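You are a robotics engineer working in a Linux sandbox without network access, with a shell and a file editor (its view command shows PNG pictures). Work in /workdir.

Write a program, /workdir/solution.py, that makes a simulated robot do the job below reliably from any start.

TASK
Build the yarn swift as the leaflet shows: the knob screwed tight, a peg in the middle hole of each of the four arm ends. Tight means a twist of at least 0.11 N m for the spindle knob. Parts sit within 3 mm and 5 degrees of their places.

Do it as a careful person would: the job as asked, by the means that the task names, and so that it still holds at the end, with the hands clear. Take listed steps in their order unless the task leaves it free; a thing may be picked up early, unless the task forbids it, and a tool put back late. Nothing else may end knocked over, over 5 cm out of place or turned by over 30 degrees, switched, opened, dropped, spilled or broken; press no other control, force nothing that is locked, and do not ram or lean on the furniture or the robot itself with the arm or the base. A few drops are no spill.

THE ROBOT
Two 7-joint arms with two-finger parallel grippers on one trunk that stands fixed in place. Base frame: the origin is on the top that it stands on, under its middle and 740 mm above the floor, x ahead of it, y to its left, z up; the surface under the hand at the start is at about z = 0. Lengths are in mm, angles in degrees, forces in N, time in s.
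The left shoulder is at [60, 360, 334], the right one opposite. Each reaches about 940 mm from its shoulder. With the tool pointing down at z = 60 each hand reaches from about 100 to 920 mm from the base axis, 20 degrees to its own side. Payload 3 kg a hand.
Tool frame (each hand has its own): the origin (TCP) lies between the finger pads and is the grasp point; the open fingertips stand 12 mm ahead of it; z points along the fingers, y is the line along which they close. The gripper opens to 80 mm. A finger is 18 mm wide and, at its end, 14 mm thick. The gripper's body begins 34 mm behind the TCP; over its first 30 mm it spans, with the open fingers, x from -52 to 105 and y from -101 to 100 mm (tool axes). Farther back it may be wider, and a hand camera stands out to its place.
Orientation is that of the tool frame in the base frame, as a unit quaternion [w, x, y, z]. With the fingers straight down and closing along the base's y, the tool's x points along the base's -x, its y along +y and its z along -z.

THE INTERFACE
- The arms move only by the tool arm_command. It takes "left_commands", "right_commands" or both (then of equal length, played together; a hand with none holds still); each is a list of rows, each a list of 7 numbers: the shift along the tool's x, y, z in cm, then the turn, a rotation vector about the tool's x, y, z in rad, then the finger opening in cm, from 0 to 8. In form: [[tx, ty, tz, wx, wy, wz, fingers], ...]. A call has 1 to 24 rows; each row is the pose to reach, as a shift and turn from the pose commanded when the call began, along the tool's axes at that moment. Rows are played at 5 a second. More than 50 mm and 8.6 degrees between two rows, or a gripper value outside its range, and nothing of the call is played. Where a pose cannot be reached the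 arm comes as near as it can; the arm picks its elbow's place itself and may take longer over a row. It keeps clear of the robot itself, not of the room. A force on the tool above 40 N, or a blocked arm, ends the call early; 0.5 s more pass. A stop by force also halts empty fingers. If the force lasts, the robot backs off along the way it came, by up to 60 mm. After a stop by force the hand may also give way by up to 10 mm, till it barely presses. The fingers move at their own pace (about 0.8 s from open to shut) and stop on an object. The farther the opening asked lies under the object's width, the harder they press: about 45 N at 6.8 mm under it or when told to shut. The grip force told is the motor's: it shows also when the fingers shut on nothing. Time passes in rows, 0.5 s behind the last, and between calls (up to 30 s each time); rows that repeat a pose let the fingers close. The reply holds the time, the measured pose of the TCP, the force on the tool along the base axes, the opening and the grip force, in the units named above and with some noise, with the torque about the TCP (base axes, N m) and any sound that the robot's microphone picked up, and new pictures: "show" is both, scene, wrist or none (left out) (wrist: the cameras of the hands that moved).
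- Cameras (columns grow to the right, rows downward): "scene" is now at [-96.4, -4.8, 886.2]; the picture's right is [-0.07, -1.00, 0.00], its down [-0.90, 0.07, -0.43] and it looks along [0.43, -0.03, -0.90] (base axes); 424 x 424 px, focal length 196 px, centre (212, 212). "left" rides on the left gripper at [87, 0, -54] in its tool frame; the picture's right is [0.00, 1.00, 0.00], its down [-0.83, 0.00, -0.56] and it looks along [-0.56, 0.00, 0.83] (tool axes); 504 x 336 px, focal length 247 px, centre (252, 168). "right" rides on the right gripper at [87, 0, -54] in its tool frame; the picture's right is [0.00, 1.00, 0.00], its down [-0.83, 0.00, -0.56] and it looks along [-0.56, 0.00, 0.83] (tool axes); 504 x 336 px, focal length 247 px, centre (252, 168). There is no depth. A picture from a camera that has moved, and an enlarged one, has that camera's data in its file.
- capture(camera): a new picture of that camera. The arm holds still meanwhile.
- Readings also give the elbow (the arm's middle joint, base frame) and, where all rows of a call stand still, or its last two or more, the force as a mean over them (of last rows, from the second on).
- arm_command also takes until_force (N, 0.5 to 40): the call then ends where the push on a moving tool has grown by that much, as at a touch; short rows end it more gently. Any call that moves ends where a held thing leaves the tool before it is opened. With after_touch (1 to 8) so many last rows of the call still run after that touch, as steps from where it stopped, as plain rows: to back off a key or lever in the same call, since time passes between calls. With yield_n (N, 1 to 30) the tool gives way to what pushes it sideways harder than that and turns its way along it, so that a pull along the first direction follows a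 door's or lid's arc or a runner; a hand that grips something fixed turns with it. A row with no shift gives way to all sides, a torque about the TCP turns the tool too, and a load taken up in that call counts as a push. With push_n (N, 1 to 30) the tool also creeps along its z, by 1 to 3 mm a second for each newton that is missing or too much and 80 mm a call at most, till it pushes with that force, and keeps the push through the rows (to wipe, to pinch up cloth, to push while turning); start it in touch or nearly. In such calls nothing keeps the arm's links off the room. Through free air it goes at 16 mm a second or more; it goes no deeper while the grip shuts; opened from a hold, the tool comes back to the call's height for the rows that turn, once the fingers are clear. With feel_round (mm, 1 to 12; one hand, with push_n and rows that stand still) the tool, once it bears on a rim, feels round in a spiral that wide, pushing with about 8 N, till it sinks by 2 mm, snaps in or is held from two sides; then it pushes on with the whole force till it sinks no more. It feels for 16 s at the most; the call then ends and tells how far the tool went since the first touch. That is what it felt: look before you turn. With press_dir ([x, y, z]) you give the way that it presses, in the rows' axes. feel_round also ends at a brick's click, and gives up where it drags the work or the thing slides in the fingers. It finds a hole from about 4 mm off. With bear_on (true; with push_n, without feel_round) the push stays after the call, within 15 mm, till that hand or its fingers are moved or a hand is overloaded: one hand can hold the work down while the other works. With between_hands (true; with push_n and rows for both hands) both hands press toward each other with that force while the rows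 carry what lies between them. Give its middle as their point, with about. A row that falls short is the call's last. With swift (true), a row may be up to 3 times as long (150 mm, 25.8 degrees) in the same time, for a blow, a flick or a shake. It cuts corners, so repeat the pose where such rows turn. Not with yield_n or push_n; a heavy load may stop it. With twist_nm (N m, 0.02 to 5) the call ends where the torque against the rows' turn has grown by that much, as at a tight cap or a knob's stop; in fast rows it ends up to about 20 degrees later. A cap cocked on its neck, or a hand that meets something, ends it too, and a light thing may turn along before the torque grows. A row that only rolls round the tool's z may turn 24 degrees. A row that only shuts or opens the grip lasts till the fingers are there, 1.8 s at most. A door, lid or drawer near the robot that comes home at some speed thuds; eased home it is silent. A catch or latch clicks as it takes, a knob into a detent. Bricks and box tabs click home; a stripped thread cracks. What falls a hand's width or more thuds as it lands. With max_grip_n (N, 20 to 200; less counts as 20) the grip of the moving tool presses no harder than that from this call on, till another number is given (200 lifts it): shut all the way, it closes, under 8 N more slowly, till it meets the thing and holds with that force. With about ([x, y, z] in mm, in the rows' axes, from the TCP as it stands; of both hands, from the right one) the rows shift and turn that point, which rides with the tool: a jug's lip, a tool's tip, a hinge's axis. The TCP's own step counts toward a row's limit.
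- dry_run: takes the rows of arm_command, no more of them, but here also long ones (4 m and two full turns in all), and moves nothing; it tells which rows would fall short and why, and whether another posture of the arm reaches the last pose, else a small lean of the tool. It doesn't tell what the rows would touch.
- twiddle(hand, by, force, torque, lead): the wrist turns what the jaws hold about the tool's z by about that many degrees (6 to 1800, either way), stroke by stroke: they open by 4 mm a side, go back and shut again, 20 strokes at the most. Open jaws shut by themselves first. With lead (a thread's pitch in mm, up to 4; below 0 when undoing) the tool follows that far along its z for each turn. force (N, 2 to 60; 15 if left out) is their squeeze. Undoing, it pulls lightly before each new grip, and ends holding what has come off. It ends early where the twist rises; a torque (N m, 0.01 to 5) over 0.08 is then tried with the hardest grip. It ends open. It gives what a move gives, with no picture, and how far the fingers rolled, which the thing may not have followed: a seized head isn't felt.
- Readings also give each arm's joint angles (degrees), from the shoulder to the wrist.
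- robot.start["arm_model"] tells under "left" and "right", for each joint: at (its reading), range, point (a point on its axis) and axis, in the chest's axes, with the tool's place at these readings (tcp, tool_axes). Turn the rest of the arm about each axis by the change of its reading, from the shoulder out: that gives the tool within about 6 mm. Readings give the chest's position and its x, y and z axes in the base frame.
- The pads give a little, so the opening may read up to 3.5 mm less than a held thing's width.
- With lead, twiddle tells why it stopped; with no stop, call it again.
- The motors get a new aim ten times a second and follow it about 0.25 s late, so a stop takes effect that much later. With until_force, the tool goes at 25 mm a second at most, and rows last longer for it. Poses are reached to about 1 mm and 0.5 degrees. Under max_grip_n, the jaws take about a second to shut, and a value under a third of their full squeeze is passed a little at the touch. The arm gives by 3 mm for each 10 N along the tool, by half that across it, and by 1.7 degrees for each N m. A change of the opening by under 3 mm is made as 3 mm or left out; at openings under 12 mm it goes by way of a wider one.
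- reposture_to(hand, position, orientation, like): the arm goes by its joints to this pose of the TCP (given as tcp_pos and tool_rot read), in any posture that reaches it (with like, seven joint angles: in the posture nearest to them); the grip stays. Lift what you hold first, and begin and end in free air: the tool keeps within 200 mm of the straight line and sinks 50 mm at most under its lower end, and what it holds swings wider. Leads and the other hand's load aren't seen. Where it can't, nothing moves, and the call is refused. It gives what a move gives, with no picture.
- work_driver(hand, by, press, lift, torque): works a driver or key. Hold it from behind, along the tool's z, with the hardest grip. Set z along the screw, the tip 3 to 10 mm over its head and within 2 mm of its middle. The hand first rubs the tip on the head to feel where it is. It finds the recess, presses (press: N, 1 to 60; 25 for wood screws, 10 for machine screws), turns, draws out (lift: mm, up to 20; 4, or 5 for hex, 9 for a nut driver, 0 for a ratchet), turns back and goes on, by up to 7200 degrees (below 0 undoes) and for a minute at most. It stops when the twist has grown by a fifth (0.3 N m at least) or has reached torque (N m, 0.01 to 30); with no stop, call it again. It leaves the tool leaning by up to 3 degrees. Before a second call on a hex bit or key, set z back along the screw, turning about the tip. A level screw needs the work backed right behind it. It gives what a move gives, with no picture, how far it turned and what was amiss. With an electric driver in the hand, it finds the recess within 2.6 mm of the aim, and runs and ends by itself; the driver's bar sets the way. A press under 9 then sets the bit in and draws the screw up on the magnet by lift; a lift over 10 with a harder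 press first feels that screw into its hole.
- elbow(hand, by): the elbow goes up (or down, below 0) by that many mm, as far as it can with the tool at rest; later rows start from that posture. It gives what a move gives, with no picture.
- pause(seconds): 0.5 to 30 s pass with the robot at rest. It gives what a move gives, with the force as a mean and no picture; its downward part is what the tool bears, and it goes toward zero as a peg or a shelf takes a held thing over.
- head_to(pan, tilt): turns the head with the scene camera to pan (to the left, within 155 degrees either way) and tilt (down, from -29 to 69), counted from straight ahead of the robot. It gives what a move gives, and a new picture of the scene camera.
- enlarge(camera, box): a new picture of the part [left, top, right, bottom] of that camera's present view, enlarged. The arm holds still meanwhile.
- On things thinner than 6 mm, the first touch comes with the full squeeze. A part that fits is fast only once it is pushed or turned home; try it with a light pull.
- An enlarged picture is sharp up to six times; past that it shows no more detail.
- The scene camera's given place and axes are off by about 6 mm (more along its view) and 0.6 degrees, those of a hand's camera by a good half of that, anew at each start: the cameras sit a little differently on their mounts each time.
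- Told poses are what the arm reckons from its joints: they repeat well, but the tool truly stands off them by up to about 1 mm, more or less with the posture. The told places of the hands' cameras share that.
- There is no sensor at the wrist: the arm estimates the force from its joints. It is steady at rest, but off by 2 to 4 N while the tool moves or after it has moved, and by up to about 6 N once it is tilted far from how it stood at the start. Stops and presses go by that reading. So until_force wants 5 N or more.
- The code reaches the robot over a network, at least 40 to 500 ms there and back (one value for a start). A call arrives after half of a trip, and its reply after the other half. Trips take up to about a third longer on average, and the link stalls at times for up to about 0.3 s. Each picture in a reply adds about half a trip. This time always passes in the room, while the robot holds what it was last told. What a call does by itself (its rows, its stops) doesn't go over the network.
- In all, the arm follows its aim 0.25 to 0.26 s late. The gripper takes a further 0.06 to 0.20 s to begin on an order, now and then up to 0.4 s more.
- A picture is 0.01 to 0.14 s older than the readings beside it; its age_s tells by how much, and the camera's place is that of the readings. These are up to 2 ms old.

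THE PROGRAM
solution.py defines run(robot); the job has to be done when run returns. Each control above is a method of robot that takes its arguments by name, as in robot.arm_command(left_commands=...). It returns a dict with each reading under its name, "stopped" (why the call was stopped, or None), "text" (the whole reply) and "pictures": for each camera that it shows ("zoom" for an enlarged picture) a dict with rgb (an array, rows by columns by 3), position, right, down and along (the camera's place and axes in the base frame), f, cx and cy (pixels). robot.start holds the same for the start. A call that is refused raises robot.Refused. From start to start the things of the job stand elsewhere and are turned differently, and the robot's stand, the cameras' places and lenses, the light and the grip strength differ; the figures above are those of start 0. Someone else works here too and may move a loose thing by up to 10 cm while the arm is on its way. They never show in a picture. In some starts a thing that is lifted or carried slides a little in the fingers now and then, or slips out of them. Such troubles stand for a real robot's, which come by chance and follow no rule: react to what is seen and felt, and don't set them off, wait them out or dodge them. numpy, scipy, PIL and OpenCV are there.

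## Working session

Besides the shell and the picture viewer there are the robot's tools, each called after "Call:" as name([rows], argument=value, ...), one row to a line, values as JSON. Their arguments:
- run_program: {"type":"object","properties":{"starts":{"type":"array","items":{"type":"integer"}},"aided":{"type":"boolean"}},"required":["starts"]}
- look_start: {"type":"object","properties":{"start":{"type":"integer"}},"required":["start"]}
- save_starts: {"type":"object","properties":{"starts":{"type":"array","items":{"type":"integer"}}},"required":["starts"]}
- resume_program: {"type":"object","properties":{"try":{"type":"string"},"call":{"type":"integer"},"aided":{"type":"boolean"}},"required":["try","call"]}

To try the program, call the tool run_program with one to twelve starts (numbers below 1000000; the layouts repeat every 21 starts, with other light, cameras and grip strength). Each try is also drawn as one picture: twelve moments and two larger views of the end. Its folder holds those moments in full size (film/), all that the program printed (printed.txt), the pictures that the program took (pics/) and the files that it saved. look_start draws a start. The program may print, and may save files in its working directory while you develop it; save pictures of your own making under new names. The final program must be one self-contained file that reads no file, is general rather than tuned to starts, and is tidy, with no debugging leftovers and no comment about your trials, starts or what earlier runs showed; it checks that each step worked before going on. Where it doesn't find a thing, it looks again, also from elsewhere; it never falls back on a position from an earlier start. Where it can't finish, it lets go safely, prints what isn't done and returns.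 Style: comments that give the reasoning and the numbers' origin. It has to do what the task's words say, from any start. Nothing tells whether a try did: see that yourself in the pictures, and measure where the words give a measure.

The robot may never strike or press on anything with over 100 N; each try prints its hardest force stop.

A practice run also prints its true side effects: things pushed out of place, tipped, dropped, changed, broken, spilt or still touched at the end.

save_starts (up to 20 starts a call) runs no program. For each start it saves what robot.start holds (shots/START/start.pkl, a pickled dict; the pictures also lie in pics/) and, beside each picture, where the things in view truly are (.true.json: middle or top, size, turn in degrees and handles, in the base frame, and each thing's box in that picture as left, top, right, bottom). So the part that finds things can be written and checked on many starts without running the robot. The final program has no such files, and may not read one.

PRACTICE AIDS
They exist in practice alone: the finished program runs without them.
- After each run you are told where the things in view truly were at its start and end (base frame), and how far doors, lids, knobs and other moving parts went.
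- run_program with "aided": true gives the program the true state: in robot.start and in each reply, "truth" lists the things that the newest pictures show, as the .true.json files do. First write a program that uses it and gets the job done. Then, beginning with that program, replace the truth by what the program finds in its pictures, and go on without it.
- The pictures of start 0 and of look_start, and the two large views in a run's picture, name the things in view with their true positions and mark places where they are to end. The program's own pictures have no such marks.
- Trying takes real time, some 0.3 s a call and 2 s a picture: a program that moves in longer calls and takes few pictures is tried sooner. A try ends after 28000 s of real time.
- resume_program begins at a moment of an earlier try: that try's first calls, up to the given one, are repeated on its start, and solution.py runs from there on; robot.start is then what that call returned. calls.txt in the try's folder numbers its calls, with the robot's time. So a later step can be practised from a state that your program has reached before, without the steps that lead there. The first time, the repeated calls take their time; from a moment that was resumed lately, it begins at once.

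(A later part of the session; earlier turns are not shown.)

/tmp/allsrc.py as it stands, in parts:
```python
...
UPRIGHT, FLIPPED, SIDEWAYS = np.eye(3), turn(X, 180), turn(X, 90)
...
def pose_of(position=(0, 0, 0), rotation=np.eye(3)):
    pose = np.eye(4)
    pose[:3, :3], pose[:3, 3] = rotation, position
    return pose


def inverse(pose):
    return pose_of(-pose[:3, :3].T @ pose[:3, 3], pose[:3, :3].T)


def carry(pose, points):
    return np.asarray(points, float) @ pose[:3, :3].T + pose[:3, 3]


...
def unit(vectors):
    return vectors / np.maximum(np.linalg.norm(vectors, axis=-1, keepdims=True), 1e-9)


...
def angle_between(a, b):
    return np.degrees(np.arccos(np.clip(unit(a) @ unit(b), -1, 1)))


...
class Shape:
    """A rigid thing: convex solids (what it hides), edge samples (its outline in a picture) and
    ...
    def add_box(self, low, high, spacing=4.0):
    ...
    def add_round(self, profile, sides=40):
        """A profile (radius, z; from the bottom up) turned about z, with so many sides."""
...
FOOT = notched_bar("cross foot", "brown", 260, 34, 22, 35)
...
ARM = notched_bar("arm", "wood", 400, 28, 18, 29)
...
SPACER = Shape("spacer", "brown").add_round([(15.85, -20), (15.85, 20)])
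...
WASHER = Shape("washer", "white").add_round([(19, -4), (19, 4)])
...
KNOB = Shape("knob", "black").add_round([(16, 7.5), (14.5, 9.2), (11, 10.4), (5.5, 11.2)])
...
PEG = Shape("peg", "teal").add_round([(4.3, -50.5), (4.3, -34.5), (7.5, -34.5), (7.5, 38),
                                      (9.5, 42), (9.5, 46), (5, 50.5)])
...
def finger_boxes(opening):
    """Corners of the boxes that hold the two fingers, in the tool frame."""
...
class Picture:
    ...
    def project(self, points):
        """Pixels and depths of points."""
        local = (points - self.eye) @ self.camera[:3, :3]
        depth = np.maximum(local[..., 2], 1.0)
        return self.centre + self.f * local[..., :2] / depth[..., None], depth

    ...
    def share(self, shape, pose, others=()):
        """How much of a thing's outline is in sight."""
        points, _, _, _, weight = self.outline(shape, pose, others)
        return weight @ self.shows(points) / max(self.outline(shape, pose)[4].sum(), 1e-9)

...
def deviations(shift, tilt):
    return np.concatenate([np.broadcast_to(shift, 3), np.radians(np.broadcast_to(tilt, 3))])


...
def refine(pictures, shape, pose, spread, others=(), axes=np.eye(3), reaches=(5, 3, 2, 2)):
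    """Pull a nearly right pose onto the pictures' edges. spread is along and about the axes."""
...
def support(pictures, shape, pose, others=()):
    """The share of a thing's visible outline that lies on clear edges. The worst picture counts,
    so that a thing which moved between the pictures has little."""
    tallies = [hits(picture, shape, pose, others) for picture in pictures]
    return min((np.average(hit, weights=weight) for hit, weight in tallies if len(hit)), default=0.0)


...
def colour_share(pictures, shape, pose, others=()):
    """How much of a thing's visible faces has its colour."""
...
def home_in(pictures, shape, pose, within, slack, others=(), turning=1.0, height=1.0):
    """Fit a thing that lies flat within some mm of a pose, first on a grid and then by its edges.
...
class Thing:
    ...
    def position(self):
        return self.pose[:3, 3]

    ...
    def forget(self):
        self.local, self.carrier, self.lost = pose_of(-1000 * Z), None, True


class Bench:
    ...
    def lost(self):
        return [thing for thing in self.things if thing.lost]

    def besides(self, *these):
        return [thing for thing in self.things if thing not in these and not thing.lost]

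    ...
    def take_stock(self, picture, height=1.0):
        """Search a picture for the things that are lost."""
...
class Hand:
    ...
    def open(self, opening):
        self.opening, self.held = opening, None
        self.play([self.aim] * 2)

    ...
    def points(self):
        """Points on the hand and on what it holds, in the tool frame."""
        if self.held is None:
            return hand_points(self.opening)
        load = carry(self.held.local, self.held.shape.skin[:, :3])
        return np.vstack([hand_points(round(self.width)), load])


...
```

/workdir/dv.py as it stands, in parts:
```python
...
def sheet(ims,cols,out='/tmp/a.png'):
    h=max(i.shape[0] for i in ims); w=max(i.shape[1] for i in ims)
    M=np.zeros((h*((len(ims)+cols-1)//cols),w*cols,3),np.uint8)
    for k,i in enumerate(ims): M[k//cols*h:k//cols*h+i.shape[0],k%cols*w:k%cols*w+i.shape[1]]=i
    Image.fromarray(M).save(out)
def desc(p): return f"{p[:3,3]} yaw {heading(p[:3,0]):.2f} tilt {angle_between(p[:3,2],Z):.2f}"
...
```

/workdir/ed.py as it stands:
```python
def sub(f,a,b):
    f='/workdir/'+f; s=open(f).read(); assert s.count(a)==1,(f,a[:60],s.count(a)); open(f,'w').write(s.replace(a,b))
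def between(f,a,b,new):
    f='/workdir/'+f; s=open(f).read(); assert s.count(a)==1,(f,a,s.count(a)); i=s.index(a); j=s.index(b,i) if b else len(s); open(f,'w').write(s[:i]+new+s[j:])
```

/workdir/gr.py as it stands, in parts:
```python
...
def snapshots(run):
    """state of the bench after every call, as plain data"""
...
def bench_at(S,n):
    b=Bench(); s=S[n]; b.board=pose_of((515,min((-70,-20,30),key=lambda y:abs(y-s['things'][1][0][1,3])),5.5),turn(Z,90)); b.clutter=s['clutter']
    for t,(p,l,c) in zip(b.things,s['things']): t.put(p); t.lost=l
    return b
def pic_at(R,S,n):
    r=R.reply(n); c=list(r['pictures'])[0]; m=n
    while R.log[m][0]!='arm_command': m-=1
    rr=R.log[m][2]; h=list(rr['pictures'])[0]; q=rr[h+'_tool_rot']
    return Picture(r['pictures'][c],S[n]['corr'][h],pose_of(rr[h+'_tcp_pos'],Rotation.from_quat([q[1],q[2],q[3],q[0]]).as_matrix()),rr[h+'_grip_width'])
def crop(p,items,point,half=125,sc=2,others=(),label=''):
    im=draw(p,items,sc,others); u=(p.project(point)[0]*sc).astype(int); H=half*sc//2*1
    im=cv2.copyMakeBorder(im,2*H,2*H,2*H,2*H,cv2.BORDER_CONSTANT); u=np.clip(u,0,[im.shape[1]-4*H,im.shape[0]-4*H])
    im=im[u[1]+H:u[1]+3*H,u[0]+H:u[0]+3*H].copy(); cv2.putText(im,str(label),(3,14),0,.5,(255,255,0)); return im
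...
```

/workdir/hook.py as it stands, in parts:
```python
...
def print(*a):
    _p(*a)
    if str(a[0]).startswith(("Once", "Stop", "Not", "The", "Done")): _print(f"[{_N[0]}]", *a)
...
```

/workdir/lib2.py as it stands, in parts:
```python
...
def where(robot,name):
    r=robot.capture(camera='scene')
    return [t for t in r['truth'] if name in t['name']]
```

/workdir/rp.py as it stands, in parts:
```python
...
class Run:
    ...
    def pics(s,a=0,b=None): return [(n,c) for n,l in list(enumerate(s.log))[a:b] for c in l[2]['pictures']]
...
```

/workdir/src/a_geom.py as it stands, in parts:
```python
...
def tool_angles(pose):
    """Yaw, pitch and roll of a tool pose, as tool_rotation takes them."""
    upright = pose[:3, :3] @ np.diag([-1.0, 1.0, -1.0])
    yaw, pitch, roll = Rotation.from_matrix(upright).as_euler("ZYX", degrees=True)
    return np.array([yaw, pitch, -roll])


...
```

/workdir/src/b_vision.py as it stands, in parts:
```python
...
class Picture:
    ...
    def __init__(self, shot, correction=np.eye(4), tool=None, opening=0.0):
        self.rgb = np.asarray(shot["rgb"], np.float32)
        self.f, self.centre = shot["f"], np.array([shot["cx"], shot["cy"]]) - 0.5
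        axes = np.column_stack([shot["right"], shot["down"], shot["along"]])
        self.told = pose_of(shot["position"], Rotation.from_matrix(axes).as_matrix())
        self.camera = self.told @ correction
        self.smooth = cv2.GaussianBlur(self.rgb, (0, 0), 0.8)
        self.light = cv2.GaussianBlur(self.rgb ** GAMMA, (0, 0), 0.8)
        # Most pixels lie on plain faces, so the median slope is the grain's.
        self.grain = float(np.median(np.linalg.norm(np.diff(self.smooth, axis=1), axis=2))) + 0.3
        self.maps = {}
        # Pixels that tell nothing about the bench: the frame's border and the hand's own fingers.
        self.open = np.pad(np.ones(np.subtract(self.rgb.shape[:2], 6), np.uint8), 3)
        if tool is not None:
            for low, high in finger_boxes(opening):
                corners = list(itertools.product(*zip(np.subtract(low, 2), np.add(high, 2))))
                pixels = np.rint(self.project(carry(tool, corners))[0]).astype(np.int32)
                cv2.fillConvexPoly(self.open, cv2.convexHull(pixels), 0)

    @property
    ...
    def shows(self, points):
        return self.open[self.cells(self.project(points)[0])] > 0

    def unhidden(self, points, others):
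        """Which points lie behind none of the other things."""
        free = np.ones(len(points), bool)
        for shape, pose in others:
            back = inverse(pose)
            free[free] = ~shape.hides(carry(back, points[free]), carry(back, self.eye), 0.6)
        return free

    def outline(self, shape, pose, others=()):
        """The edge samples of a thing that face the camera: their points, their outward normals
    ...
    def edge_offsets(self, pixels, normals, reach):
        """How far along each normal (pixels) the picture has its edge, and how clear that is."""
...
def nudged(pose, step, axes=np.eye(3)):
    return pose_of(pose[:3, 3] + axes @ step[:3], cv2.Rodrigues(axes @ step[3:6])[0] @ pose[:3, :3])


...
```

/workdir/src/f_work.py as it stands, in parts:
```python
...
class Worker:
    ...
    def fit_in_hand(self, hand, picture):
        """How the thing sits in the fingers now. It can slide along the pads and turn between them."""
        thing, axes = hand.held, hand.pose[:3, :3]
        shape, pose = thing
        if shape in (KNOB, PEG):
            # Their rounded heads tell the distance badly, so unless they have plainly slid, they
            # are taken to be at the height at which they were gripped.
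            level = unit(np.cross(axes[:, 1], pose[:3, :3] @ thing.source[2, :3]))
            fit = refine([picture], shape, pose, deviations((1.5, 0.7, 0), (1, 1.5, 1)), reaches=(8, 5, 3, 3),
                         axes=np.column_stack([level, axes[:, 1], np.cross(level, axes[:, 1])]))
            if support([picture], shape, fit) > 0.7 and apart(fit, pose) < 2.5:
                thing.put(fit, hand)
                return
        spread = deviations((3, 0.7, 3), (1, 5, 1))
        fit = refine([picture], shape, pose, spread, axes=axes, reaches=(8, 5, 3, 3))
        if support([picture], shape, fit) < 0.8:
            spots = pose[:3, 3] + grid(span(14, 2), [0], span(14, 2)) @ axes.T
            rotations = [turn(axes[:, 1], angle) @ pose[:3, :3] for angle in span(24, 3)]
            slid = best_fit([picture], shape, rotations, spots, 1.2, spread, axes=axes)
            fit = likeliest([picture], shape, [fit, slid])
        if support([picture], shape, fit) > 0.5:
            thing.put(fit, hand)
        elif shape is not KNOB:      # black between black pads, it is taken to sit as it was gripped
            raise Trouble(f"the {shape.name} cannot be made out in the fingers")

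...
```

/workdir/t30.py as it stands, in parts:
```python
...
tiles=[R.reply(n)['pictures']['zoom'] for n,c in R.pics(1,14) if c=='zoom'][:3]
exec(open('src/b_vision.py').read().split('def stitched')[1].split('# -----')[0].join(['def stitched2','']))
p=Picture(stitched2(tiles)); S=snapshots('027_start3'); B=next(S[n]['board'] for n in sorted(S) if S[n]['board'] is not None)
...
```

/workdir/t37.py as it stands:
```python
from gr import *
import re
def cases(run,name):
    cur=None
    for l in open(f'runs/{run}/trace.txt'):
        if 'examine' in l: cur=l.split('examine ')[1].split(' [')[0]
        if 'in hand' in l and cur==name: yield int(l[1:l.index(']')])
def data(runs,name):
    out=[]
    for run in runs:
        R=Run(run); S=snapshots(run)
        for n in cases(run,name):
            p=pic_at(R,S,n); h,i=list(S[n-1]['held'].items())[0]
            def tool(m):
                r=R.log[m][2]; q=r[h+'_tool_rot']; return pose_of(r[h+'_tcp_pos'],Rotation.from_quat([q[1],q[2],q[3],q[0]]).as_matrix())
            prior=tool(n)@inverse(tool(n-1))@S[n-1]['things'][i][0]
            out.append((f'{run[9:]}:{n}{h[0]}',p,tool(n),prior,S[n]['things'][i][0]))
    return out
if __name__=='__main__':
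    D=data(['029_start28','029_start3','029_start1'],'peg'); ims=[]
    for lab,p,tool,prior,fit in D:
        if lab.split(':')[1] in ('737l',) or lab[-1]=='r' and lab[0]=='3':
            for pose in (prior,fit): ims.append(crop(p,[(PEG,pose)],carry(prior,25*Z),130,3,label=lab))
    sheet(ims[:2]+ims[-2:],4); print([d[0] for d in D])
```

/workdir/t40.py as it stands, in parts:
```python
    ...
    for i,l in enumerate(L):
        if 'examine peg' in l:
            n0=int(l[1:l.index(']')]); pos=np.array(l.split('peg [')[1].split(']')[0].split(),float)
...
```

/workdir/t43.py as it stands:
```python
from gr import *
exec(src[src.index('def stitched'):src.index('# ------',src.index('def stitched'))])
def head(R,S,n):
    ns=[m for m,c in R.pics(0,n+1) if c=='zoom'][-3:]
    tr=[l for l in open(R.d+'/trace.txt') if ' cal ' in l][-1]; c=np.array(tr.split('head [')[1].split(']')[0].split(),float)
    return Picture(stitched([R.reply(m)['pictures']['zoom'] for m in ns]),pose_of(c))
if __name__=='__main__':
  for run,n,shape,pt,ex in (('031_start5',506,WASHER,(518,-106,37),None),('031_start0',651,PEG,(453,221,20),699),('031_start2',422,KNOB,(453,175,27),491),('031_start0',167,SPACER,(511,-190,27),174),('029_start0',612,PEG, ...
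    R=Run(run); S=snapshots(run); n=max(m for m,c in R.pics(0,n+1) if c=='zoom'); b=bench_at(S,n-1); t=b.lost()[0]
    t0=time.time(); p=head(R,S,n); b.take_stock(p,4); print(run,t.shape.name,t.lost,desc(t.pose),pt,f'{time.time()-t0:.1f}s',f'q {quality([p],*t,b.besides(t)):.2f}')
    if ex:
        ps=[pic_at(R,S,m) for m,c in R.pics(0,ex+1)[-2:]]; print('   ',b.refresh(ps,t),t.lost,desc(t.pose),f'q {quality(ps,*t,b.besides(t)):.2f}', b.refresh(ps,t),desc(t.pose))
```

View /tmp/a.png

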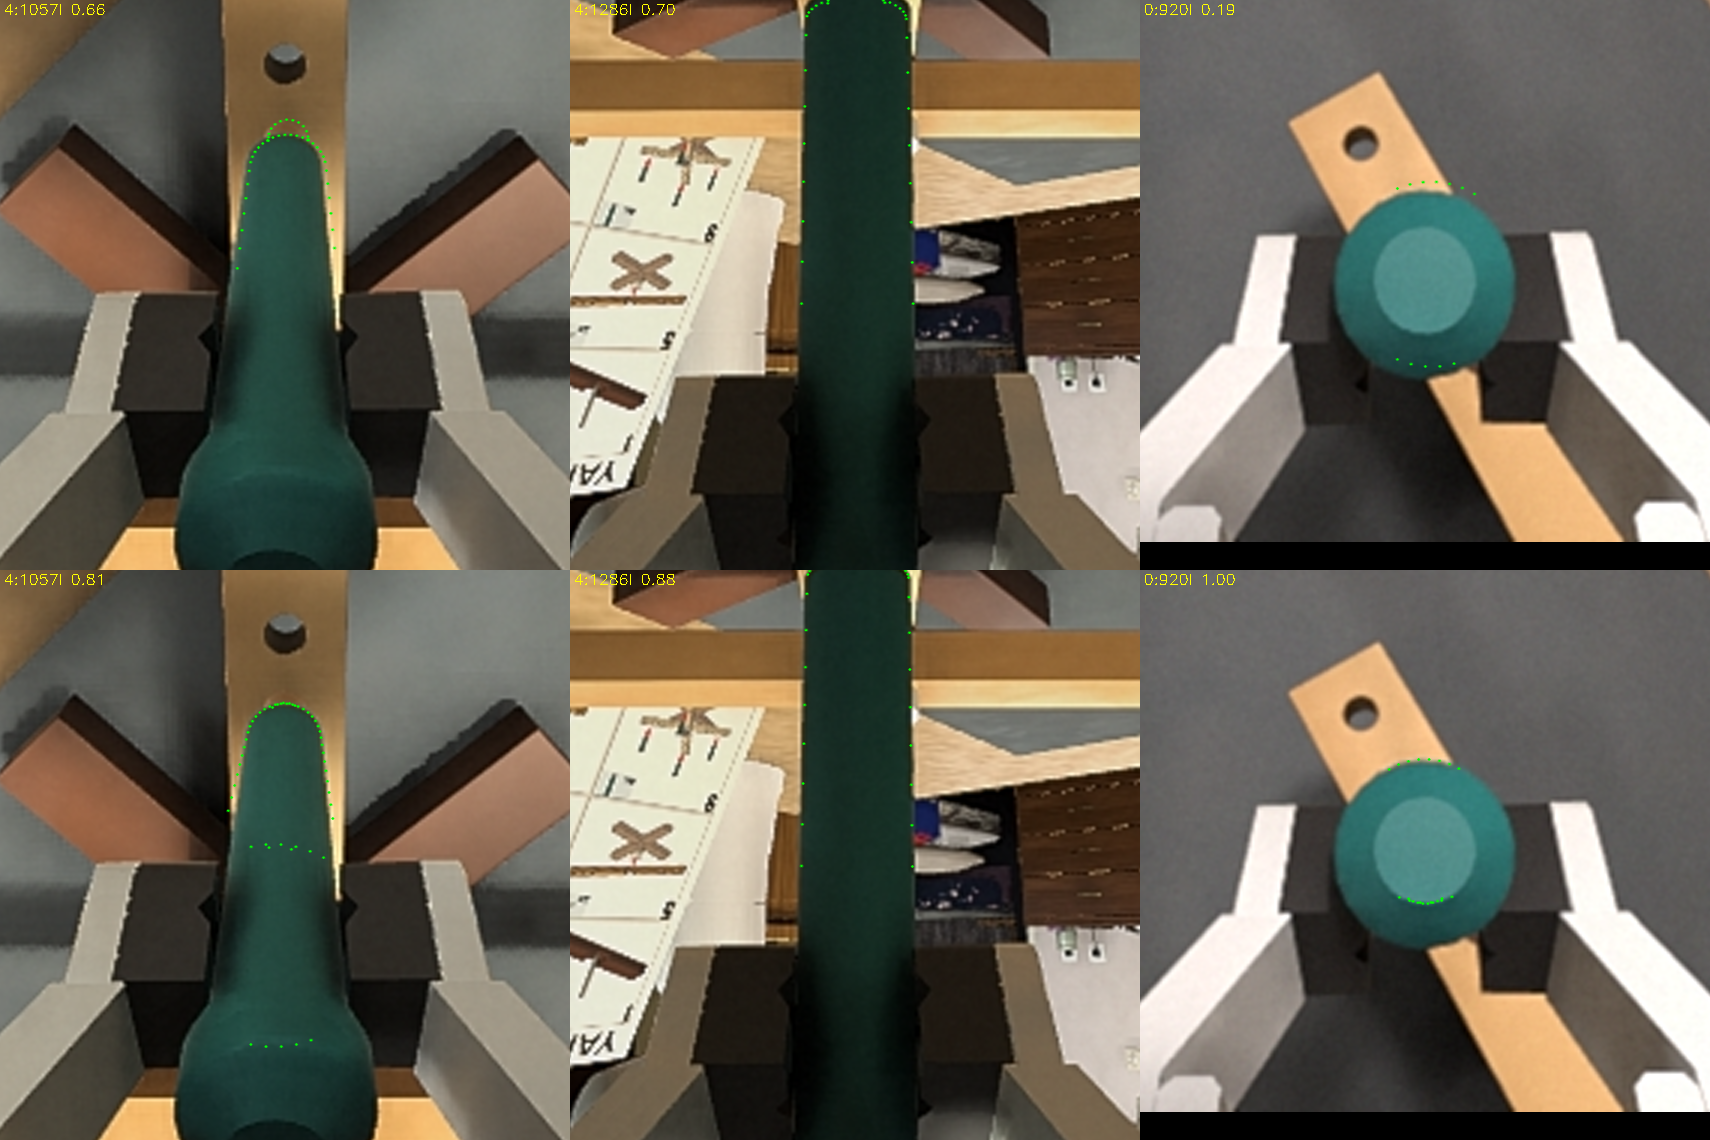

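```bash
cd /workdir && for d in runs/02[7-9]_* runs/03[12]_*; do grep -h "inserted entry 16\|sits peg False" $d/trace.txt | sed 's/.*inserted entry 16 end [0-9.]* at \([-0-9.]*\).*caught \(\[[^]]*\]\).*/\1\2/; s/.*sits peg False.*/FAIL/' | tr -d "' " | tr '\n' ' ' | sed "s|^|${d:5} |; s/\[\]//g"; echo; done | grep .; cat > t49.py <<'E'
from t43 import *
run='032_start0'; R=Run(run); S=snapshots(run); ims=[]
for m in (834,):
    p=pic_at(R,S,m); b=bench_at(S,850); t=[t for t in b.things if t.shape is PEG and t.position[2]<30][0]
    f=refine([p,pic_at(R,S,830)],PEG,t.pose,deviations(3,3)); print(desc(f))
    # rectified view in the peg's frame
    ax=f[:3,2]; side=unit(np.cross(ax,p.eye-f[:3,3])); zz,rr=np.meshgrid(np.arange(-55,55,.08),np.arange(-13,13,.08))
    u=p.project(f[:3,3]+zz[...,None]*ax+rr[...,None]*side)[0].astype(np.float32)
    im=np.clip(cv2.remap(p.rgb,u,None,cv2.INTER_CUBIC),0,255).astype(np.uint8)
    prof=[(4.3,-50.5),(4.3,-34.5),(7.5,-34.5),(7.5,38),(9.5,42),(9.5,46),(5,50.5),(0,50.5)]
    cv2.polylines(im,[np.int32([((z+55)/.08,(r+13)/.08) for r,z in [(0,-50.5)]+prof])],False,(255,0,0)); ims.append(im)
sheet(ims,1)
E
python3 t49.py
```

```text
027_start4 -0.6 -0.2 -0.5 0.5 
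027_start5 0.4 0.6 -0.0[19] -0.5 
027_start7 -0.5[19] -0.9 -0.4 0.4 
027_start8 -0.1 -0.7 -0.8 -0.3 
027_start9 0.5 0.1 0.4 -0.4 
028_start23 -0.4 -0.7 -0.9 -0.4 
028_start25 0.1 -1.4 -0.3 0.1 
028_start26 0.2 0.4 -0.5 -0.7 
028_start3 0.1 -0.8 0.7 
028_start6 -0.1 -0.6 -0.3 -0.9 
028_start8 0.2 -0.7 0.1 -1.0 
029_start1 -0.1 -0.2 0.6 -0.9 
029_start28 -0.3 -0.4 5.7 -0.2 -0.5 
029_start3 0.3 -0.1 0.7 0.1 0.2 
031_start0 -0.4 
032_start0 -0.4 -0.5 0.2 -0.6 FAIL 
032_start4 -0.1 -1.0 -1.1 0.6 FAIL 1.8 FAIL 
032_start5 -0.0 -0.9 -1.2 -0.1 
[539.79 179.57  19.89] yaw 89.96 tilt 87.85
```

View /tmp/a.png

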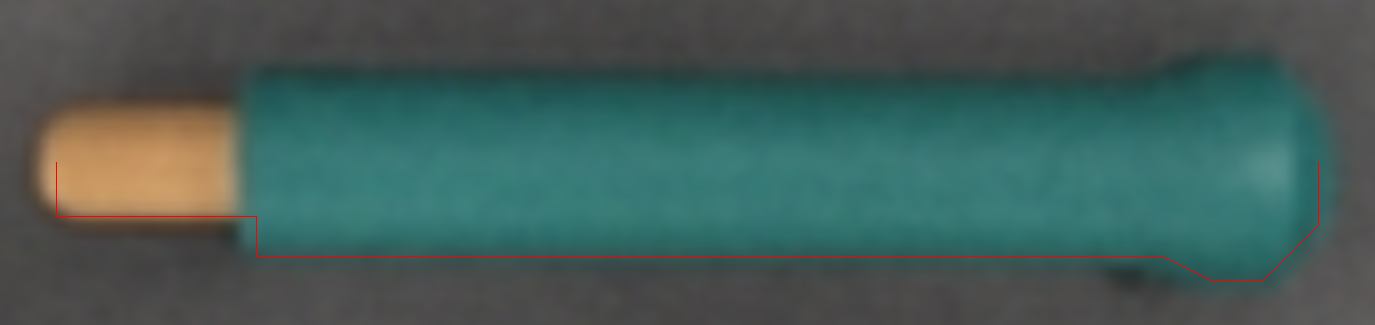

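```bash
cd /workdir && python3 - <<'E'
from ed import *
sub('src/b_vision.py','''        self.open = np.pad(np.ones(np.subtract(self.rgb.shape[:2], 6), np.uint8), 3)
        if tool is not None:
            for low, high in finger_boxes(opening):
                corners = list(itertools.product(*zip(np.subtract(low, 2), np.add(high, 2))))
                pixels = np.rint(self.project(carry(tool, corners))[0]).astype(np.int32)
                cv2.fillConvexPoly(self.open, cv2.convexHull(pixels), 0)
''','''        self.frame = np.pad(np.ones(np.subtract(self.rgb.shape[:2], 6), np.uint8), 3)
        self.open = self.frame.copy()
        self.fingers = [(Shape("finger").add_box(np.subtract(low, 2), np.add(high, 2), 50), tool)
                        for low, high in finger_boxes(opening) if tool is not None]
        for finger, _ in self.fingers:
            pixels = np.rint(self.project(carry(tool, finger.skin[:, :3]))[0]).astype(np.int32)
            cv2.fillConvexPoly(self.open, cv2.convexHull(pixels), 0)
''')
sub('src/b_vision.py','''        return self.open[self.cells(self.project(points)[0])] > 0
''','''        """Which points are within the frame and not behind the fingers."""
        cells = self.cells(self.project(points)[0])
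        shown = self.frame[cells] > 0
        doubtful = shown & (self.open[cells] == 0)
        shown[doubtful] = self.unhidden(points[doubtful], self.fingers)
        return shown
''')
E
cat > t50.py <<'E'
from t37 import *
from scipy.optimize import least_squares
from scipy.sparse import lil_matrix
RUNS=['029_start1','029_start28','029_start3','031_start0','032_start0','032_start4','032_start5']
def mk(v):
    rt,zt,c,zs,rs,zn,rn,r1,z1,r2,z2,r3,z3=v
    return [(rt-c*.6,zt),(rt,zt+c),(rt,zs),(rs,zs),(rn,zn),(r1,z1),(r2,z2),(r3,z3)]
def shape(v):
    s=Shape('peg','teal').add_round(mk(v)); s.edges[s.edges[:,2]>0,12]=0; s.edges[s.edges[:,2]<-40,12]=0; return s
def sdf(prof,r,z):
    P=np.array([(-9,prof[0][1])]+prof+[(-9,prof[-1][1])]); d=np.full(r.shape,1e9)
    for a,b in zip(P,P[1:]):
        e=b-a; t=np.clip(((r-a[0])*e[0]+(z-a[1])*e[1])/(e@e),0,1); d=np.minimum(d,np.hypot(r-a[0]-t*e[0],z-a[1]-t*e[1]))
    Q=np.array(prof); ins=(z>Q[0,1])&(z<Q[-1,1])&(r<np.interp(z,Q[:,1]+1e-6*np.arange(len(Q)),Q[:,0]))
    return np.where(ins,-d,d)
if __name__=='__main__':
  G=[([p],prior,deviations((.8,.8,.8),1.5)) for lab,p,tool,prior,fit in data(RUNS,'peg') if angle_between(prior[:3,2],Z)<5]
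  nh=len(G)
  for run in ('032_start0','032_start4','032_start5'):
    R=Run(run); S=snapshots(run)
    for l in open(R.d+'/trace.txt'):
        if 'examine peg' in l:
            n=int(l[1:l.index(']')]); pos=np.array(l.split('peg [')[1].split(']')[0].split(),float)
            if pos[2]>25 and abs(pos[2]-65.5)>.1: continue
            t=min(bench_at(S,n).things,key=lambda t:np.linalg.norm(t.position-pos))
            G.append(([pic_at(R,S,m) for m,c in R.pics(0,n+1)[-2:]],t.pose,deviations((2,2,1.5),3) if pos[2]<25 else deviations((1,1,.3),1)))
  print(nh,len(G))
  v=np.array([4.5,-50.5,2,-34.5,7.8,38,7.1,9.5,42,9.5,46,5,50.5]); v0=v.copy(); x=np.zeros((len(G),6))
  for reach in (6,3,2):
    K=shape(v); D=[]
    for k,(ps,prior,sp) in enumerate(G):
        pose=refine(ps,K,nudged(prior,x[k]*sp),sp,reaches=(reach,3)); E=[];U=[];T=[];W=[]
        for p in ps:
            pts,n,b,tr,_=p.outline(K,pose); m=p.shows(pts)&b; u,dep=p.project(pts[m]); o,c=p.edge_offsets(u,n[m],reach); g=c>.7
            u=(u+o[:,None]*n[m])[g]; ray=np.column_stack([(u-p.centre)/p.f,np.ones(len(u))])@p.camera[:3,:3].T
            E.append(p.eye+ray*dep[g,None]); U.append(unit(ray)); W.append(p.f/dep[g])
        D.append((np.vstack(E)[:,None]+np.vstack(U)[:,None]*np.linspace(-5,5,41)[:,None],np.concatenate(W)))
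    def res(q):
        prof=mk(q[:13]); out=[]
        for k,(P,w) in enumerate(D):
            L=carry(inverse(nudged(G[k][1],q[13+6*k:19+6*k]*G[k][2])),P); r=sdf(prof,np.hypot(L[...,0],L[...,1]),L[...,2]).min(1)*w/.5
            out+=[np.sign(r)*np.sqrt(np.log1p(r*r))*.7,q[13+6*k:19+6*k]]
        return np.concatenate(out+[(q[:13]-v0)/2])
    N=sum(len(w)+6 for P,w in D)+13; J=lil_matrix((N,13+6*len(G)),dtype=int); J[:,:13]=1; i=0
    for k,(P,w) in enumerate(D): J[i:i+len(w)+6,13+6*k:19+6*k]=1; i+=len(w)+6
    s=least_squares(res,np.concatenate([v,x.ravel()]),jac_sparsity=J,max_nfev=15); v=s.x[:13]; x=s.x[13:].reshape(-1,6)
    print(np.round(mk(v),2).tolist(),s.cost/N,flush=True)
E
time python3 t50.py
```

```text
27 47
[[3.02, -50.59], [4.12, -48.75], [4.12, -34.31], [7.49, -34.31], [7.38, 36.34], [9.51, 40.27], [9.4, 46.67], [4.85, 50.75]] 0.16262516569488059
[[2.94, -50.58], [4.21, -48.47], [4.21, -34.3], [7.47, -34.3], [7.38, 35.31], [9.42, 40.25], [9.4, 46.68], [4.98, 50.73]] 0.1305619517797645
[[2.9, -50.59], [4.23, -48.37], [4.23, -34.28], [7.44, -34.28], [7.49, 35.91], [9.42, 40.23], [9.39, 46.71], [4.88, 50.84]] 0.11878787057730018
real	0m31.565s
user	0m30.580s
sys	0m0.490s
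```

```bash
cd /workdir && python3 - <<'E'
from ed import *
between('src/a_geom.py','PEG = Shape("peg"','BOARD = block','''PEG = Shape("peg", "teal").add_round([(2.9, -50.8), (4.25, -48.6), (4.25, -34.5), (7.47, -34.5),
                                      (7.47, 35.6), (9.42, 40), (9.42, 46.5), (4.9, 50.5)])
PEG.edges[np.abs(PEG.edges[:, 2]) > 35, 12] = 0      # its ends are smoothly rounded
''')
E
cat > t39.py <<'E'
from t37 import *
from t50 import RUNS
for name,K in (('peg',PEG),):
  D=data(RUNS,name)
  for lab,p,tool,prior,fit in D:
    print(f'{lab:8}',f'{tool_angles(tool)[1]:3.0f}',end=' ')
    y=tool[:3,1]; x=unit(np.cross(y,prior[:3,2])); A=np.column_stack([x,y,np.cross(x,y)])
    for sp in (deviations((3,.7,3),(1,5,1)),deviations((1.5,.7,.5),(1,1.5,1))):
        f=refine([p],K,prior,sp,axes=A,reaches=(8,5,3,3))
        tip=K.skin[:,2].min()*Z
        print(((carry(f,tip)-carry(prior,tip))@A).round(1),f'{np.degrees(f[:3,2]@x):.1f} {support([p],K,f):.2f}',end=' | ')
    print()
E
python3 t39.py
```

```text
1:700r     0 [ 0.3 -0.1  0.9] 0.0 0.99 | [ 0.6 -0.2  0.3] 0.3 0.99 | 
1:750l    16 [-1.6 -0.8  0.5] 0.5 1.00 | [-1.6 -0.8  0.4] 0.6 1.00 | 
1:794r    -0 [ 1.3 -0.1  0.7] 0.4 0.97 | [ 1.5 -0.1  0.3] 0.5 0.97 | 
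1:831l    16 [-1.3 -0.1  0.7] 0.0 0.96 | [-1.2 -0.1  0.4] 0.2 0.96 | 
28:662r   -0 [0.4 0.7 0.4] -0.1 0.98 | [0.6 0.7 0.1] 0.0 0.98 | 
28:701l   16 [ 1.9 -0.8 -0.5] 0.4 0.99 | [ 1.6 -0.7  0.1] 0.3 0.99 | 
28:737l   16 [ 1.5 -0.6  1.7] -0.1 0.96 | [ 2.  -0.6  0.3] 0.3 0.96 | 
28:813l   16 [ 0.3 -0.3  2. ] -0.4 0.96 | [ 0.9 -0.2  0.3] 0.5 0.97 | 
28:846l   16 [-0.9 -0.   0.4] 0.2 1.00 | [-0.8 -0.   0. ] 0.3 1.00 | 
3:702r     0 [-2.7  0.1  0.4] 0.3 0.98 | [-2.4  0.2 -0. ] 0.6 0.98 | 
3:738l    16 [-1.3 -0.   0.6] 0.3 0.99 | [-1.2 -0.   0.4] 0.5 0.99 | 
3:772l    16 [-1.2 -0.1  0.7] 0.6 0.97 | [-1.1 -0.1  0.3] 0.8 0.97 | 
3:802l    16 [-1.8  0.2  0.8] 0.2 0.93 | [-1.7  0.2  0.5] 0.5 0.92 | 
0:677r    -0 [-1.   0.1  0.6] 0.4 0.97 | [-0.9  0.1  0.4] 0.6 0.97 | 
0:657r     0 [-0.6  0.7  0.4] 0.0 0.97 | [-0.5  0.7  0.2] 0.2 0.97 | 
0:691l    16 [-0.3 -1.4  0.6] 0.2 0.96 | [-0.2 -1.4  0.5] 0.3 0.96 | 
0:726l    16 [-0.  -0.8  1.8] -0.3 0.95 | [ 0.2 -0.8  0.7] 0.6 0.96 | 
0:820r    10 [1.7 0.2 0.1] -1.9 0.97 | [1.6 0.2 0. ] -1.8 0.97 | 
0:920l    56 [-0.9  0.1  0.9] 1.2 1.00 | [-0.1  0.1  0.8] 0.7 1.00 | 
4:700l    16 [-0.4 -1.6  0.2] 0.5 0.91 | [-0.3 -1.6  0. ] 0.6 0.93 | 
4:853l    24 [-0.5 -0.3  0.6] 0.1 0.96 | [-0.4 -0.3  0.2] 0.3 0.96 | 
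4:964r     2 [-0.6  0.1 -0.1] 1.1 1.00 | [-0.6  0.1 -0.1] 1.1 1.00 | 
4:1026r  -40 [ 2.  -0.4 -0.7] 0.8 1.00 | [ 1.9 -0.4 -0.7] 0.9 1.00 | 
4:1057l   16 [-0.2 -0.8  0.1] 0.0 0.90 | [-0.2 -0.8  0.1] 0.0 0.90 | 
4:1254l   -2 [-0.9  0.4  0.8] 1.5 0.93 | [-0.8  0.4  0.7] 1.3 0.93 | 
4:1286l  -40 [-7.2  0.5  1.4] 3.7 0.99 | [-6.6  0.5  1.1] 3.3 0.99 | 
4:1345l   -2 [-4.3  0.5  0.8] 4.2 0.90 | [-4.3  0.5  0.6] 4.1 0.91 | 
5:1082r    0 [ 0.7  0.8 -0.6] -0.0 0.99 | [ 0.4  0.8 -0.1] -0.3 0.99 | 
5:1122l   16 [-0.7  0.5  0.4] 0.3 0.97 | [-0.6  0.5  0.3] 0.4 0.97 | 
5:1158l   16 [-1.  -0.8  0.5] 0.3 0.96 | [-0.9 -0.8  0.3] 0.4 0.97 | 
5:1190l   16 [-0.4 -0.5  0.7] 0.0 0.90 | [-0.4 -0.5  0.5] 0.2 0.90 | 
```

```bash
cd /workdir && cat > t39.py <<'E'
from t37 import *
from t50 import RUNS
ims=[]
for name,K in (('knob',KNOB),('washer',WASHER),('spacer',SPACER),('arm',ARM),('cross foot',FOOT)):
  D=data(RUNS+['031_start2','032_start2','031_start5'],name); rows=[]
  for lab,p,tool,prior,fit in D:
    y=tool[:3,1]; x=unit(np.cross(y,Z)); A=np.column_stack([x,y,np.cross(x,y)]); row=[]
    if support([p],K,fit)<.5 and K is not KNOB: continue
    fr=p.frame
    for frame in (p.open,fr):
        p.frame=frame; f=refine([p],K,prior,deviations((3,.7,3),(1,5,1)),axes=A,reaches=(8,5,3,3))
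        row+=[*((f[:3,3]-prior[:3,3])@A),np.degrees(f[:3,2]@x-prior[:3,2]@x)*np.sign(f[2,2]),support([p],K,f)]
    rows.append(row)
    if K is KNOB: print(lab,np.round(row,2)); ims.append(crop(p,[(K,f)],f[:3,3],110,3,label=lab))
  rows=np.array(rows); print(name,len(rows),'\n med',np.median(rows,0),'\n mad',1.5*np.median(np.abs(rows-np.median(rows,0)),0),'\n min',rows.min(0),'\n max',rows.max(0))
sheet(ims[:8],4)
E
python3 t39.py
```

```text
1:404r [-3.16  0.19  2.19  2.06  0.94 -2.93  0.24  2.05  1.85  0.91]
1:476l [-0.76 -0.38  0.46  0.42  0.96 -0.76 -0.35  0.45  0.37  0.97]
28:392l [-0.37  0.18  0.65  0.41  0.9  -0.4   0.18  0.71  0.33  0.91]
3:436l [-0.93  0.32  1.14 -0.05  0.93 -0.95  0.32  1.16 -0.02  0.94]
0:429l [-0.28  0.79  0.24 -0.05  0.89 -0.33  0.8   0.3  -0.06  0.9 ]
0:391l [-0.4   0.03  1.47 -0.13  0.91 -0.47  0.03  1.55 -0.1   0.93]
4:364l [-0.71 -0.6  -0.07 -0.68  0.94 -0.85 -0.61  0.05 -0.58  0.94]
5:795l [-0.14 -0.52  0.86 -0.29  0.92 -0.13 -0.52  0.85 -0.32  0.92]
knob 8 
 med [-0.56  0.1   0.75 -0.05  0.92 -0.61  0.11  0.78 -0.04  0.92] 
 mad [0.36 0.52 0.67 0.53 0.02 0.39 0.5  0.65 0.49 0.03] 
 min [-3.16 -0.6  -0.07 -0.68  0.89 -2.93 -0.61  0.05 -0.58  0.9 ] 
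 max [-0.14  0.79  2.19  2.06  0.96 -0.13  0.8   2.05  1.85  0.97]
washer 23 
 med [-0.09  0.11  0.16  0.51  0.98 -0.09  0.11  0.16  0.51  0.98] 
 mad [0.35 0.3  0.58 0.51 0.02 0.35 0.3  0.58 0.51 0.02] 
 min [-1.01 -0.65 -3.31 -7.47  0.86 -1.01 -0.65 -3.31 -7.47  0.86] 
 max [1.15 0.68 0.81 1.2  1.   1.15 0.68 0.81 1.2  1.  ]
spacer 12 
 med [ 0.04 -0.02 -0.37  0.29  0.98  0.04  0.01 -0.3   0.31  0.98] 
 mad [0.67 0.33 0.52 1.07 0.01 0.68 0.42 0.52 1.07 0.01] 
 min [-1.05 -0.86 -1.26 -4.01  0.9  -1.05 -0.86 -1.29 -3.7   0.9 ] 
 max [1.11 0.59 1.12 3.17 1.   1.15 0.55 1.08 3.21 0.99]
arm 20 
 med [ 0.01 -0.23 -0.   -0.16  0.99  0.01 -0.23  0.02 -0.17  0.99] 
 mad [0.17 0.28 0.4  0.29 0.01 0.17 0.27 0.36 0.34 0.01] 
 min [-0.7  -0.9  -6.04 -4.13  0.81 -0.7  -0.9  -6.04 -4.13  0.82] 
 max [1.21 0.76 0.77 0.42 1.   1.19 0.76 0.77 0.4  1.  ]
cross foot 11 
 med [-0.32 -0.16  0.4  -0.09  0.97 -0.32 -0.16  0.41 -0.09  0.97] 
 mad [0.14 0.48 0.91 0.14 0.03 0.14 0.48 0.92 0.17 0.03] 
 min [-0.98 -0.77 -3.05 -3.69  0.93 -0.99 -0.77 -3.05 -3.69  0.92] 
 max [0.16 0.44 1.13 0.28 1.   0.16 0.42 1.1  0.23 1.  ]
```

View /tmp/a.png

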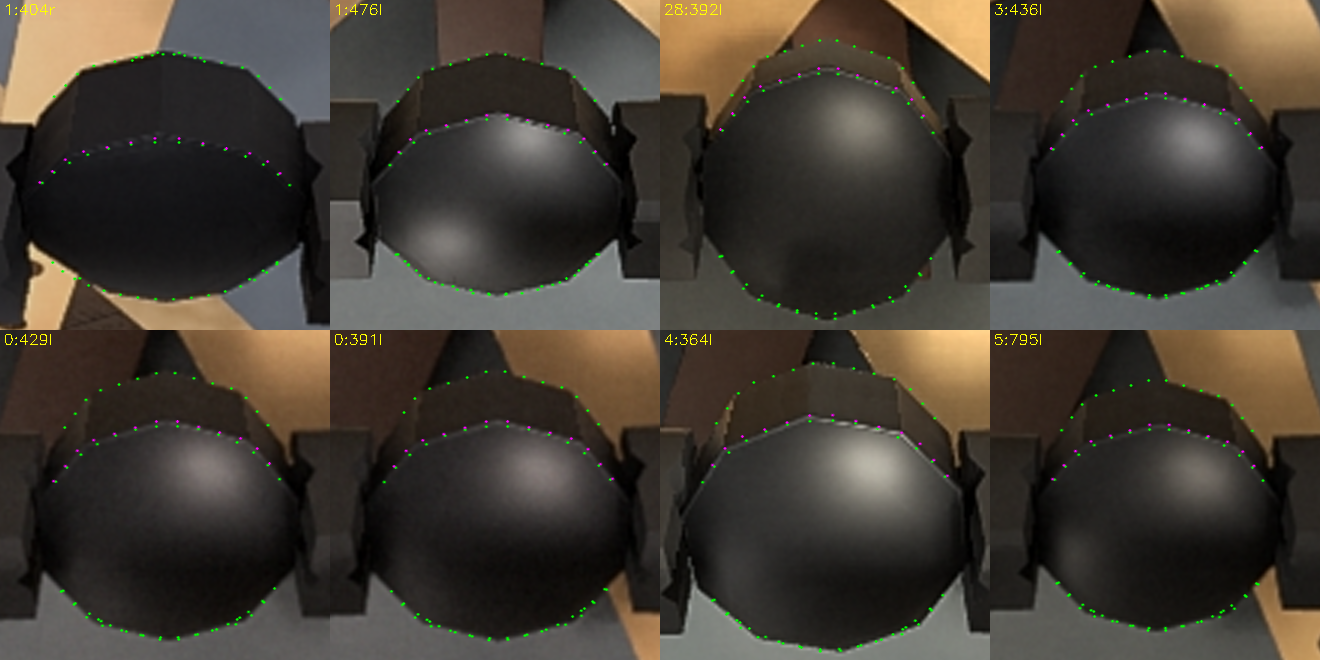

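```bash
cd /workdir && python3 - <<'E'
from ed import *
sub('src/f_work.py','''        if shape in (KNOB, PEG):
            # Their rounded heads tell the distance badly, so unless they have plainly slid, they
            # are taken to be at the height at which they were gripped.
''','''        if shape is KNOB:
            # Its rounded head tells the distance badly, so unless it has plainly slid, it is taken
            # to be at the height at which it was gripped.
''')
E
cat > t51.py <<'E'
from t43 import *
CASES=[('032_start4',670,949,PEG,(553,-37.5,108)),('032_start4',971,1010,PEG,(568,-248,19.6)),('032_start4',1303,1327,PEG,(583,61,107)),('032_start0',583,803,PEG,(419,76,19.5)),('032_start0',826,906,PEG,(540,179,19.5)),('032_start2',374,444,KNOB,(449,173,21.5)),('032_start5',222,242,WASHER,(471,-36,36.5))]
def pictures(run,a,b_):
    R=Run(run); S=snapshots(run); P=R.pics(a,b_+1)
    for i,(m,c) in enumerate(P):
        if S[m]['held']: continue
        if c=='scene': yield m+3,'head',head(R,S,m+3),bench_at(S,m)
        elif c!='zoom': yield m,c,pic_at(R,S,m),bench_at(S,m)
if __name__=='__main__':
  for k in eval(sys.argv[1]):
    run,a,b_,shape,pt=CASES[k]; pt=np.array(pt,float); S=snapshots(run); print(run,shape.name,pt); cnt=0
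    e=bench_at(S,b_); i=min((i for i,t in enumerate(e.things) if t.shape is shape),key=lambda i:np.linalg.norm(e.things[i].position-pt)); true=e.things[i].pose
    if shape is KNOB: true=pose_of(pt,FLIPPED)
    out=[]
    for m,c,p,b in pictures(run,a,b_):
        t=b.things[i]; t.forget(); sh=p.share(shape,true,b.besides())
        if len(b.lost())>1 or (c!='head' and cnt>9): continue
        cnt+=c!='head' and sh>.4
        if c!='head' and sh<.4 and m%4: continue
        t0=time.time(); b.take_stock(p,4 if c=='head' else 1)
        f=home_in([p],shape,true,8,1.5,b.besides(t),1,3); q=f'{support([p],shape,f,b.besides(t)):.2f}/{colour_share([p],shape,f,b.besides(t)):.2f}'
        res='-' if t.lost else 'ok' if np.linalg.norm(t.position-pt)<12 and angle_between(t.pose[:3,2],true[:3,2])<15 else 'WRONG '+desc(t.pose)
        if sh>.4 or res!='-': out.append(f'{m}{c[0]} sh{sh:.1f} {q} {res}')
    print('  '+'; '.join(out),flush=True)
E
(python3 t51.py "[0,1,2,6]" > /tmp/o1 2>&1 &); python3 t51.py "[3,4,5]" > /tmp/o2 2>&1; sleep 15; cat /tmp/o1 /tmp/o2
```

```text
032_start4 peg [553.  -37.5 108. ]
  672r sh1.0 0.67/0.86 WRONG [548.27   5.22  65.53] yaw -0.00 tilt 0.01; 674r sh1.0 0.69/0.75 ok; 680h sh0.8 0.76/0.89 WRONG [401.87 223.03  83.3 ] yaw -0.01 tilt 1.91; 717l sh0.6 0.94/0.81 ok; 721l sh0.7 0.92/0.88 ok; 727h sh0.8 0.83/0.87 WRONG [401.18 279.9   83.74] yaw -0.01 tilt 2.06; 738l sh0.7 0.91/0.89 ok; 744h sh0.8 0.88/0.87 WRONG [401.25 279.91  83.9 ] yaw -0.01 tilt 2.15; 755l sh0.7 0.91/0.88 WRONG [ 613.74 -115.77  152.96] yaw -0.00 tilt 0.32; 761h sh0.8 0.84/0.87 WRONG [401.79 280.18  83.19] yaw -0.01 tilt 2.02; 772l sh0.7 0.89/0.88 ok; 778h sh0.8 0.82/0.87 WRONG [ 600.09 -119.43  152.49] yaw -0.01 tilt 1.37; 789l sh0.7 0.91/0.88 ok; 795h sh0.8 0.82/0.87 WRONG [ 600.78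 -119.48  152.03] yaw -0.02 tilt 1.24; 806l sh0.7 0.92/0.88 ok; 812h sh0.8 0.69/0.88 WRONG [401.88 280.23  83.14] yaw -0.01 tilt 1.99; 823l sh0.7 0.87/0.88 ok; 829h sh0.8 0.81/0.87 WRONG [401.81 280.18  83.21] yaw -0.02 tilt 2.16; 877h sh0.8 0.79/0.87 WRONG [ 397.9  -130.73  150.75] yaw 0.01 tilt 1.90; 891h sh0.8 0.82/0.87 WRONG [ 398.09 -130.78  150.47] yaw 0.01 tilt 1.83; 906h sh0.9 0.81/0.87 WRONG [ 398.12 -130.77  150.45] yaw 0.00 tilt 1.79; 921h sh0.9 0.84/0.87 WRONG [ 398.16 -130.75  150.36] yaw 0.01 tilt 1.81; 935h sh0.8 0.87/0.87 WRONG [ 599.52 -119.26  153.12] yaw 0.00 tilt 1.38
032_start4 peg [ 568.  -248.    19.6]
  974r sh1.0 0.66/0.88 ok; 978r sh1.0 0.81/0.88 ok; 982r sh1.0 0.64/0.88 ok; 986r sh1.0 0.75/0.88 WRONG [ 569.24 -261.35   19.89] yaw -177.84 tilt 90.01; 990r sh1.0 0.85/0.62 ok; 994r sh1.0 0.84/0.88 ok; 998r sh1.0 0.65/0.88 ok; 1002r sh1.0 0.74/0.88 ok; 1006r sh1.0 0.65/0.88 ok; 1010r sh1.0 0.79/0.88 WRONG [ 569.25 -264.05   20.18] yaw -179.61 tilt 90.00
032_start4 peg [583.  61. 107.]
  1304l sh1.0 0.76/0.65 ok; 1306l sh1.0 0.77/0.85 ok; 1312h sh1.0 0.81/0.58 WRONG [656.75  63.41  20.44] yaw -29.16 tilt 90.44; 1319l sh0.5 0.87/0.69 ok; 1323l sh1.0 0.95/0.85 ok; 1327l sh1.0 0.90/0.87 WRONG [561.63  24.98  65.69] yaw -0.00 tilt 0.02
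032_start5 washer [471.  -36.   36.5]
  223l sh0.7 1.00/0.93 ok; 225l sh0.6 0.99/0.93 WRONG [468.94 -49.41  15.33] yaw -0.00 tilt 0.02; 231h sh0.8 0.97/0.93 -; 233r sh0.9 0.97/0.93 ok; 235r sh0.9 0.99/0.92 ok; 238r sh0.9 1.00/0.92 ok; 242r sh1.0 1.00/0.93 ok
032_start0 peg [419.   76.   19.5]
  584r sh0.6 0.66/0.69 -; 586r sh0.5 0.62/0.51 WRONG [421.71 326.23  77.2 ] yaw -0.00 tilt 0.11; 592h sh0.7 0.74/0.71 -; 600r sh0.5 0.55/0.39 -; 619r sh0.5 0.56/1.00 -; 621r sh0.7 0.74/1.00 WRONG [434.61 214.83  81.59] yaw 0.00 tilt 0.04; 625l sh1.0 0.75/0.96 ok; 629l sh0.7 0.76/1.00 ok; 633l sh0.9 0.80/0.92 ok; 637l sh0.7 0.71/1.00 -; 670r sh0.6 0.59/0.68 WRONG [ 619.05 -131.55  153.73] yaw -0.00 tilt 0.21
032_start0 peg [540.  179.   19.5]
  830l sh1.0 0.96/0.88 WRONG [555.27 179.24  19.93] yaw -90.87 tilt 89.99; 834l sh1.0 0.67/0.88 ok; 838l sh1.0 0.96/0.88 ok; 842l sh1.0 0.63/0.89 ok; 846l sh1.0 0.97/0.88 WRONG [555.59 178.81  20.29] yaw -94.73 tilt 90.00; 850l sh1.0 0.63/0.87 ok; 855l sh1.0 0.84/1.00 ok; 858l sh1.0 0.70/0.98 WRONG [569.44 182.97  21.93] yaw -96.92 tilt 89.64; 861l sh1.0 0.74/0.87 WRONG [ 517.42 -285.35  153.29] yaw -0.00 tilt 0.04; 869h sh1.0 0.72/0.71 WRONG [ 505.51 -281.29  150.08] yaw 0.02 tilt 2.61; 871r sh0.7 0.63/0.65 WRONG [ 652.56 -151.45  153.21] yaw 0.00 tilt 0.03; 884h sh1.0 0.73/0.70 WRONG [ 351.5  -135.06  150.77] yaw 0.01 tilt 1.97
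032_start2 knob [449.  173.   21.5]
  376l sh0.0 0.00/0.00 WRONG [541.66  15.79  23.23] yaw 31.87 tilt 29.27; 384h sh0.4 0.72/0.11 WRONG [616.93 101.64  22.42] yaw 30.65 tilt 39.23; 387l sh1.0 0.89/0.53 WRONG [450.76 173.68  20.89] yaw 16.11 tilt 0.03; 391l sh1.0 0.87/0.51 WRONG [450.59 172.49  21.35] yaw 11.09 tilt 0.06; 395l sh0.8 0.87/0.05 WRONG [435.12 -46.51  25.73] yaw 15.36 tilt 12.37; 399l sh1.0 1.00/0.04 -; 410h sh0.4 0.72/0.15 WRONG [543.77  37.33  31.94] yaw 0.25 tilt 11.58; 413l sh1.0 0.90/0.53 WRONG [450.84 173.73  20.73] yaw 12.89 tilt 0.01; 417l sh1.0 0.86/0.51 WRONG [450.53 172.48  21.34] yaw 47.78 tilt 0.06; 421l sh0.8 0.86/0.05 -; 425l sh1.0 1.00/0.02 -; 436h sh0.4 0.71/0.16 WRONG [616.05 101.52  22.99] yaw -4.71 tilt 40.13; 440l sh1.0 0.92/0.56 WRONG [450.83 173.4   20.99] yaw 15.90 tilt 0.03; 444l sh1.0 0.86/0.50 WRONG [450.05 172.39  21.39] yaw 13.86 tilt 0.07
```

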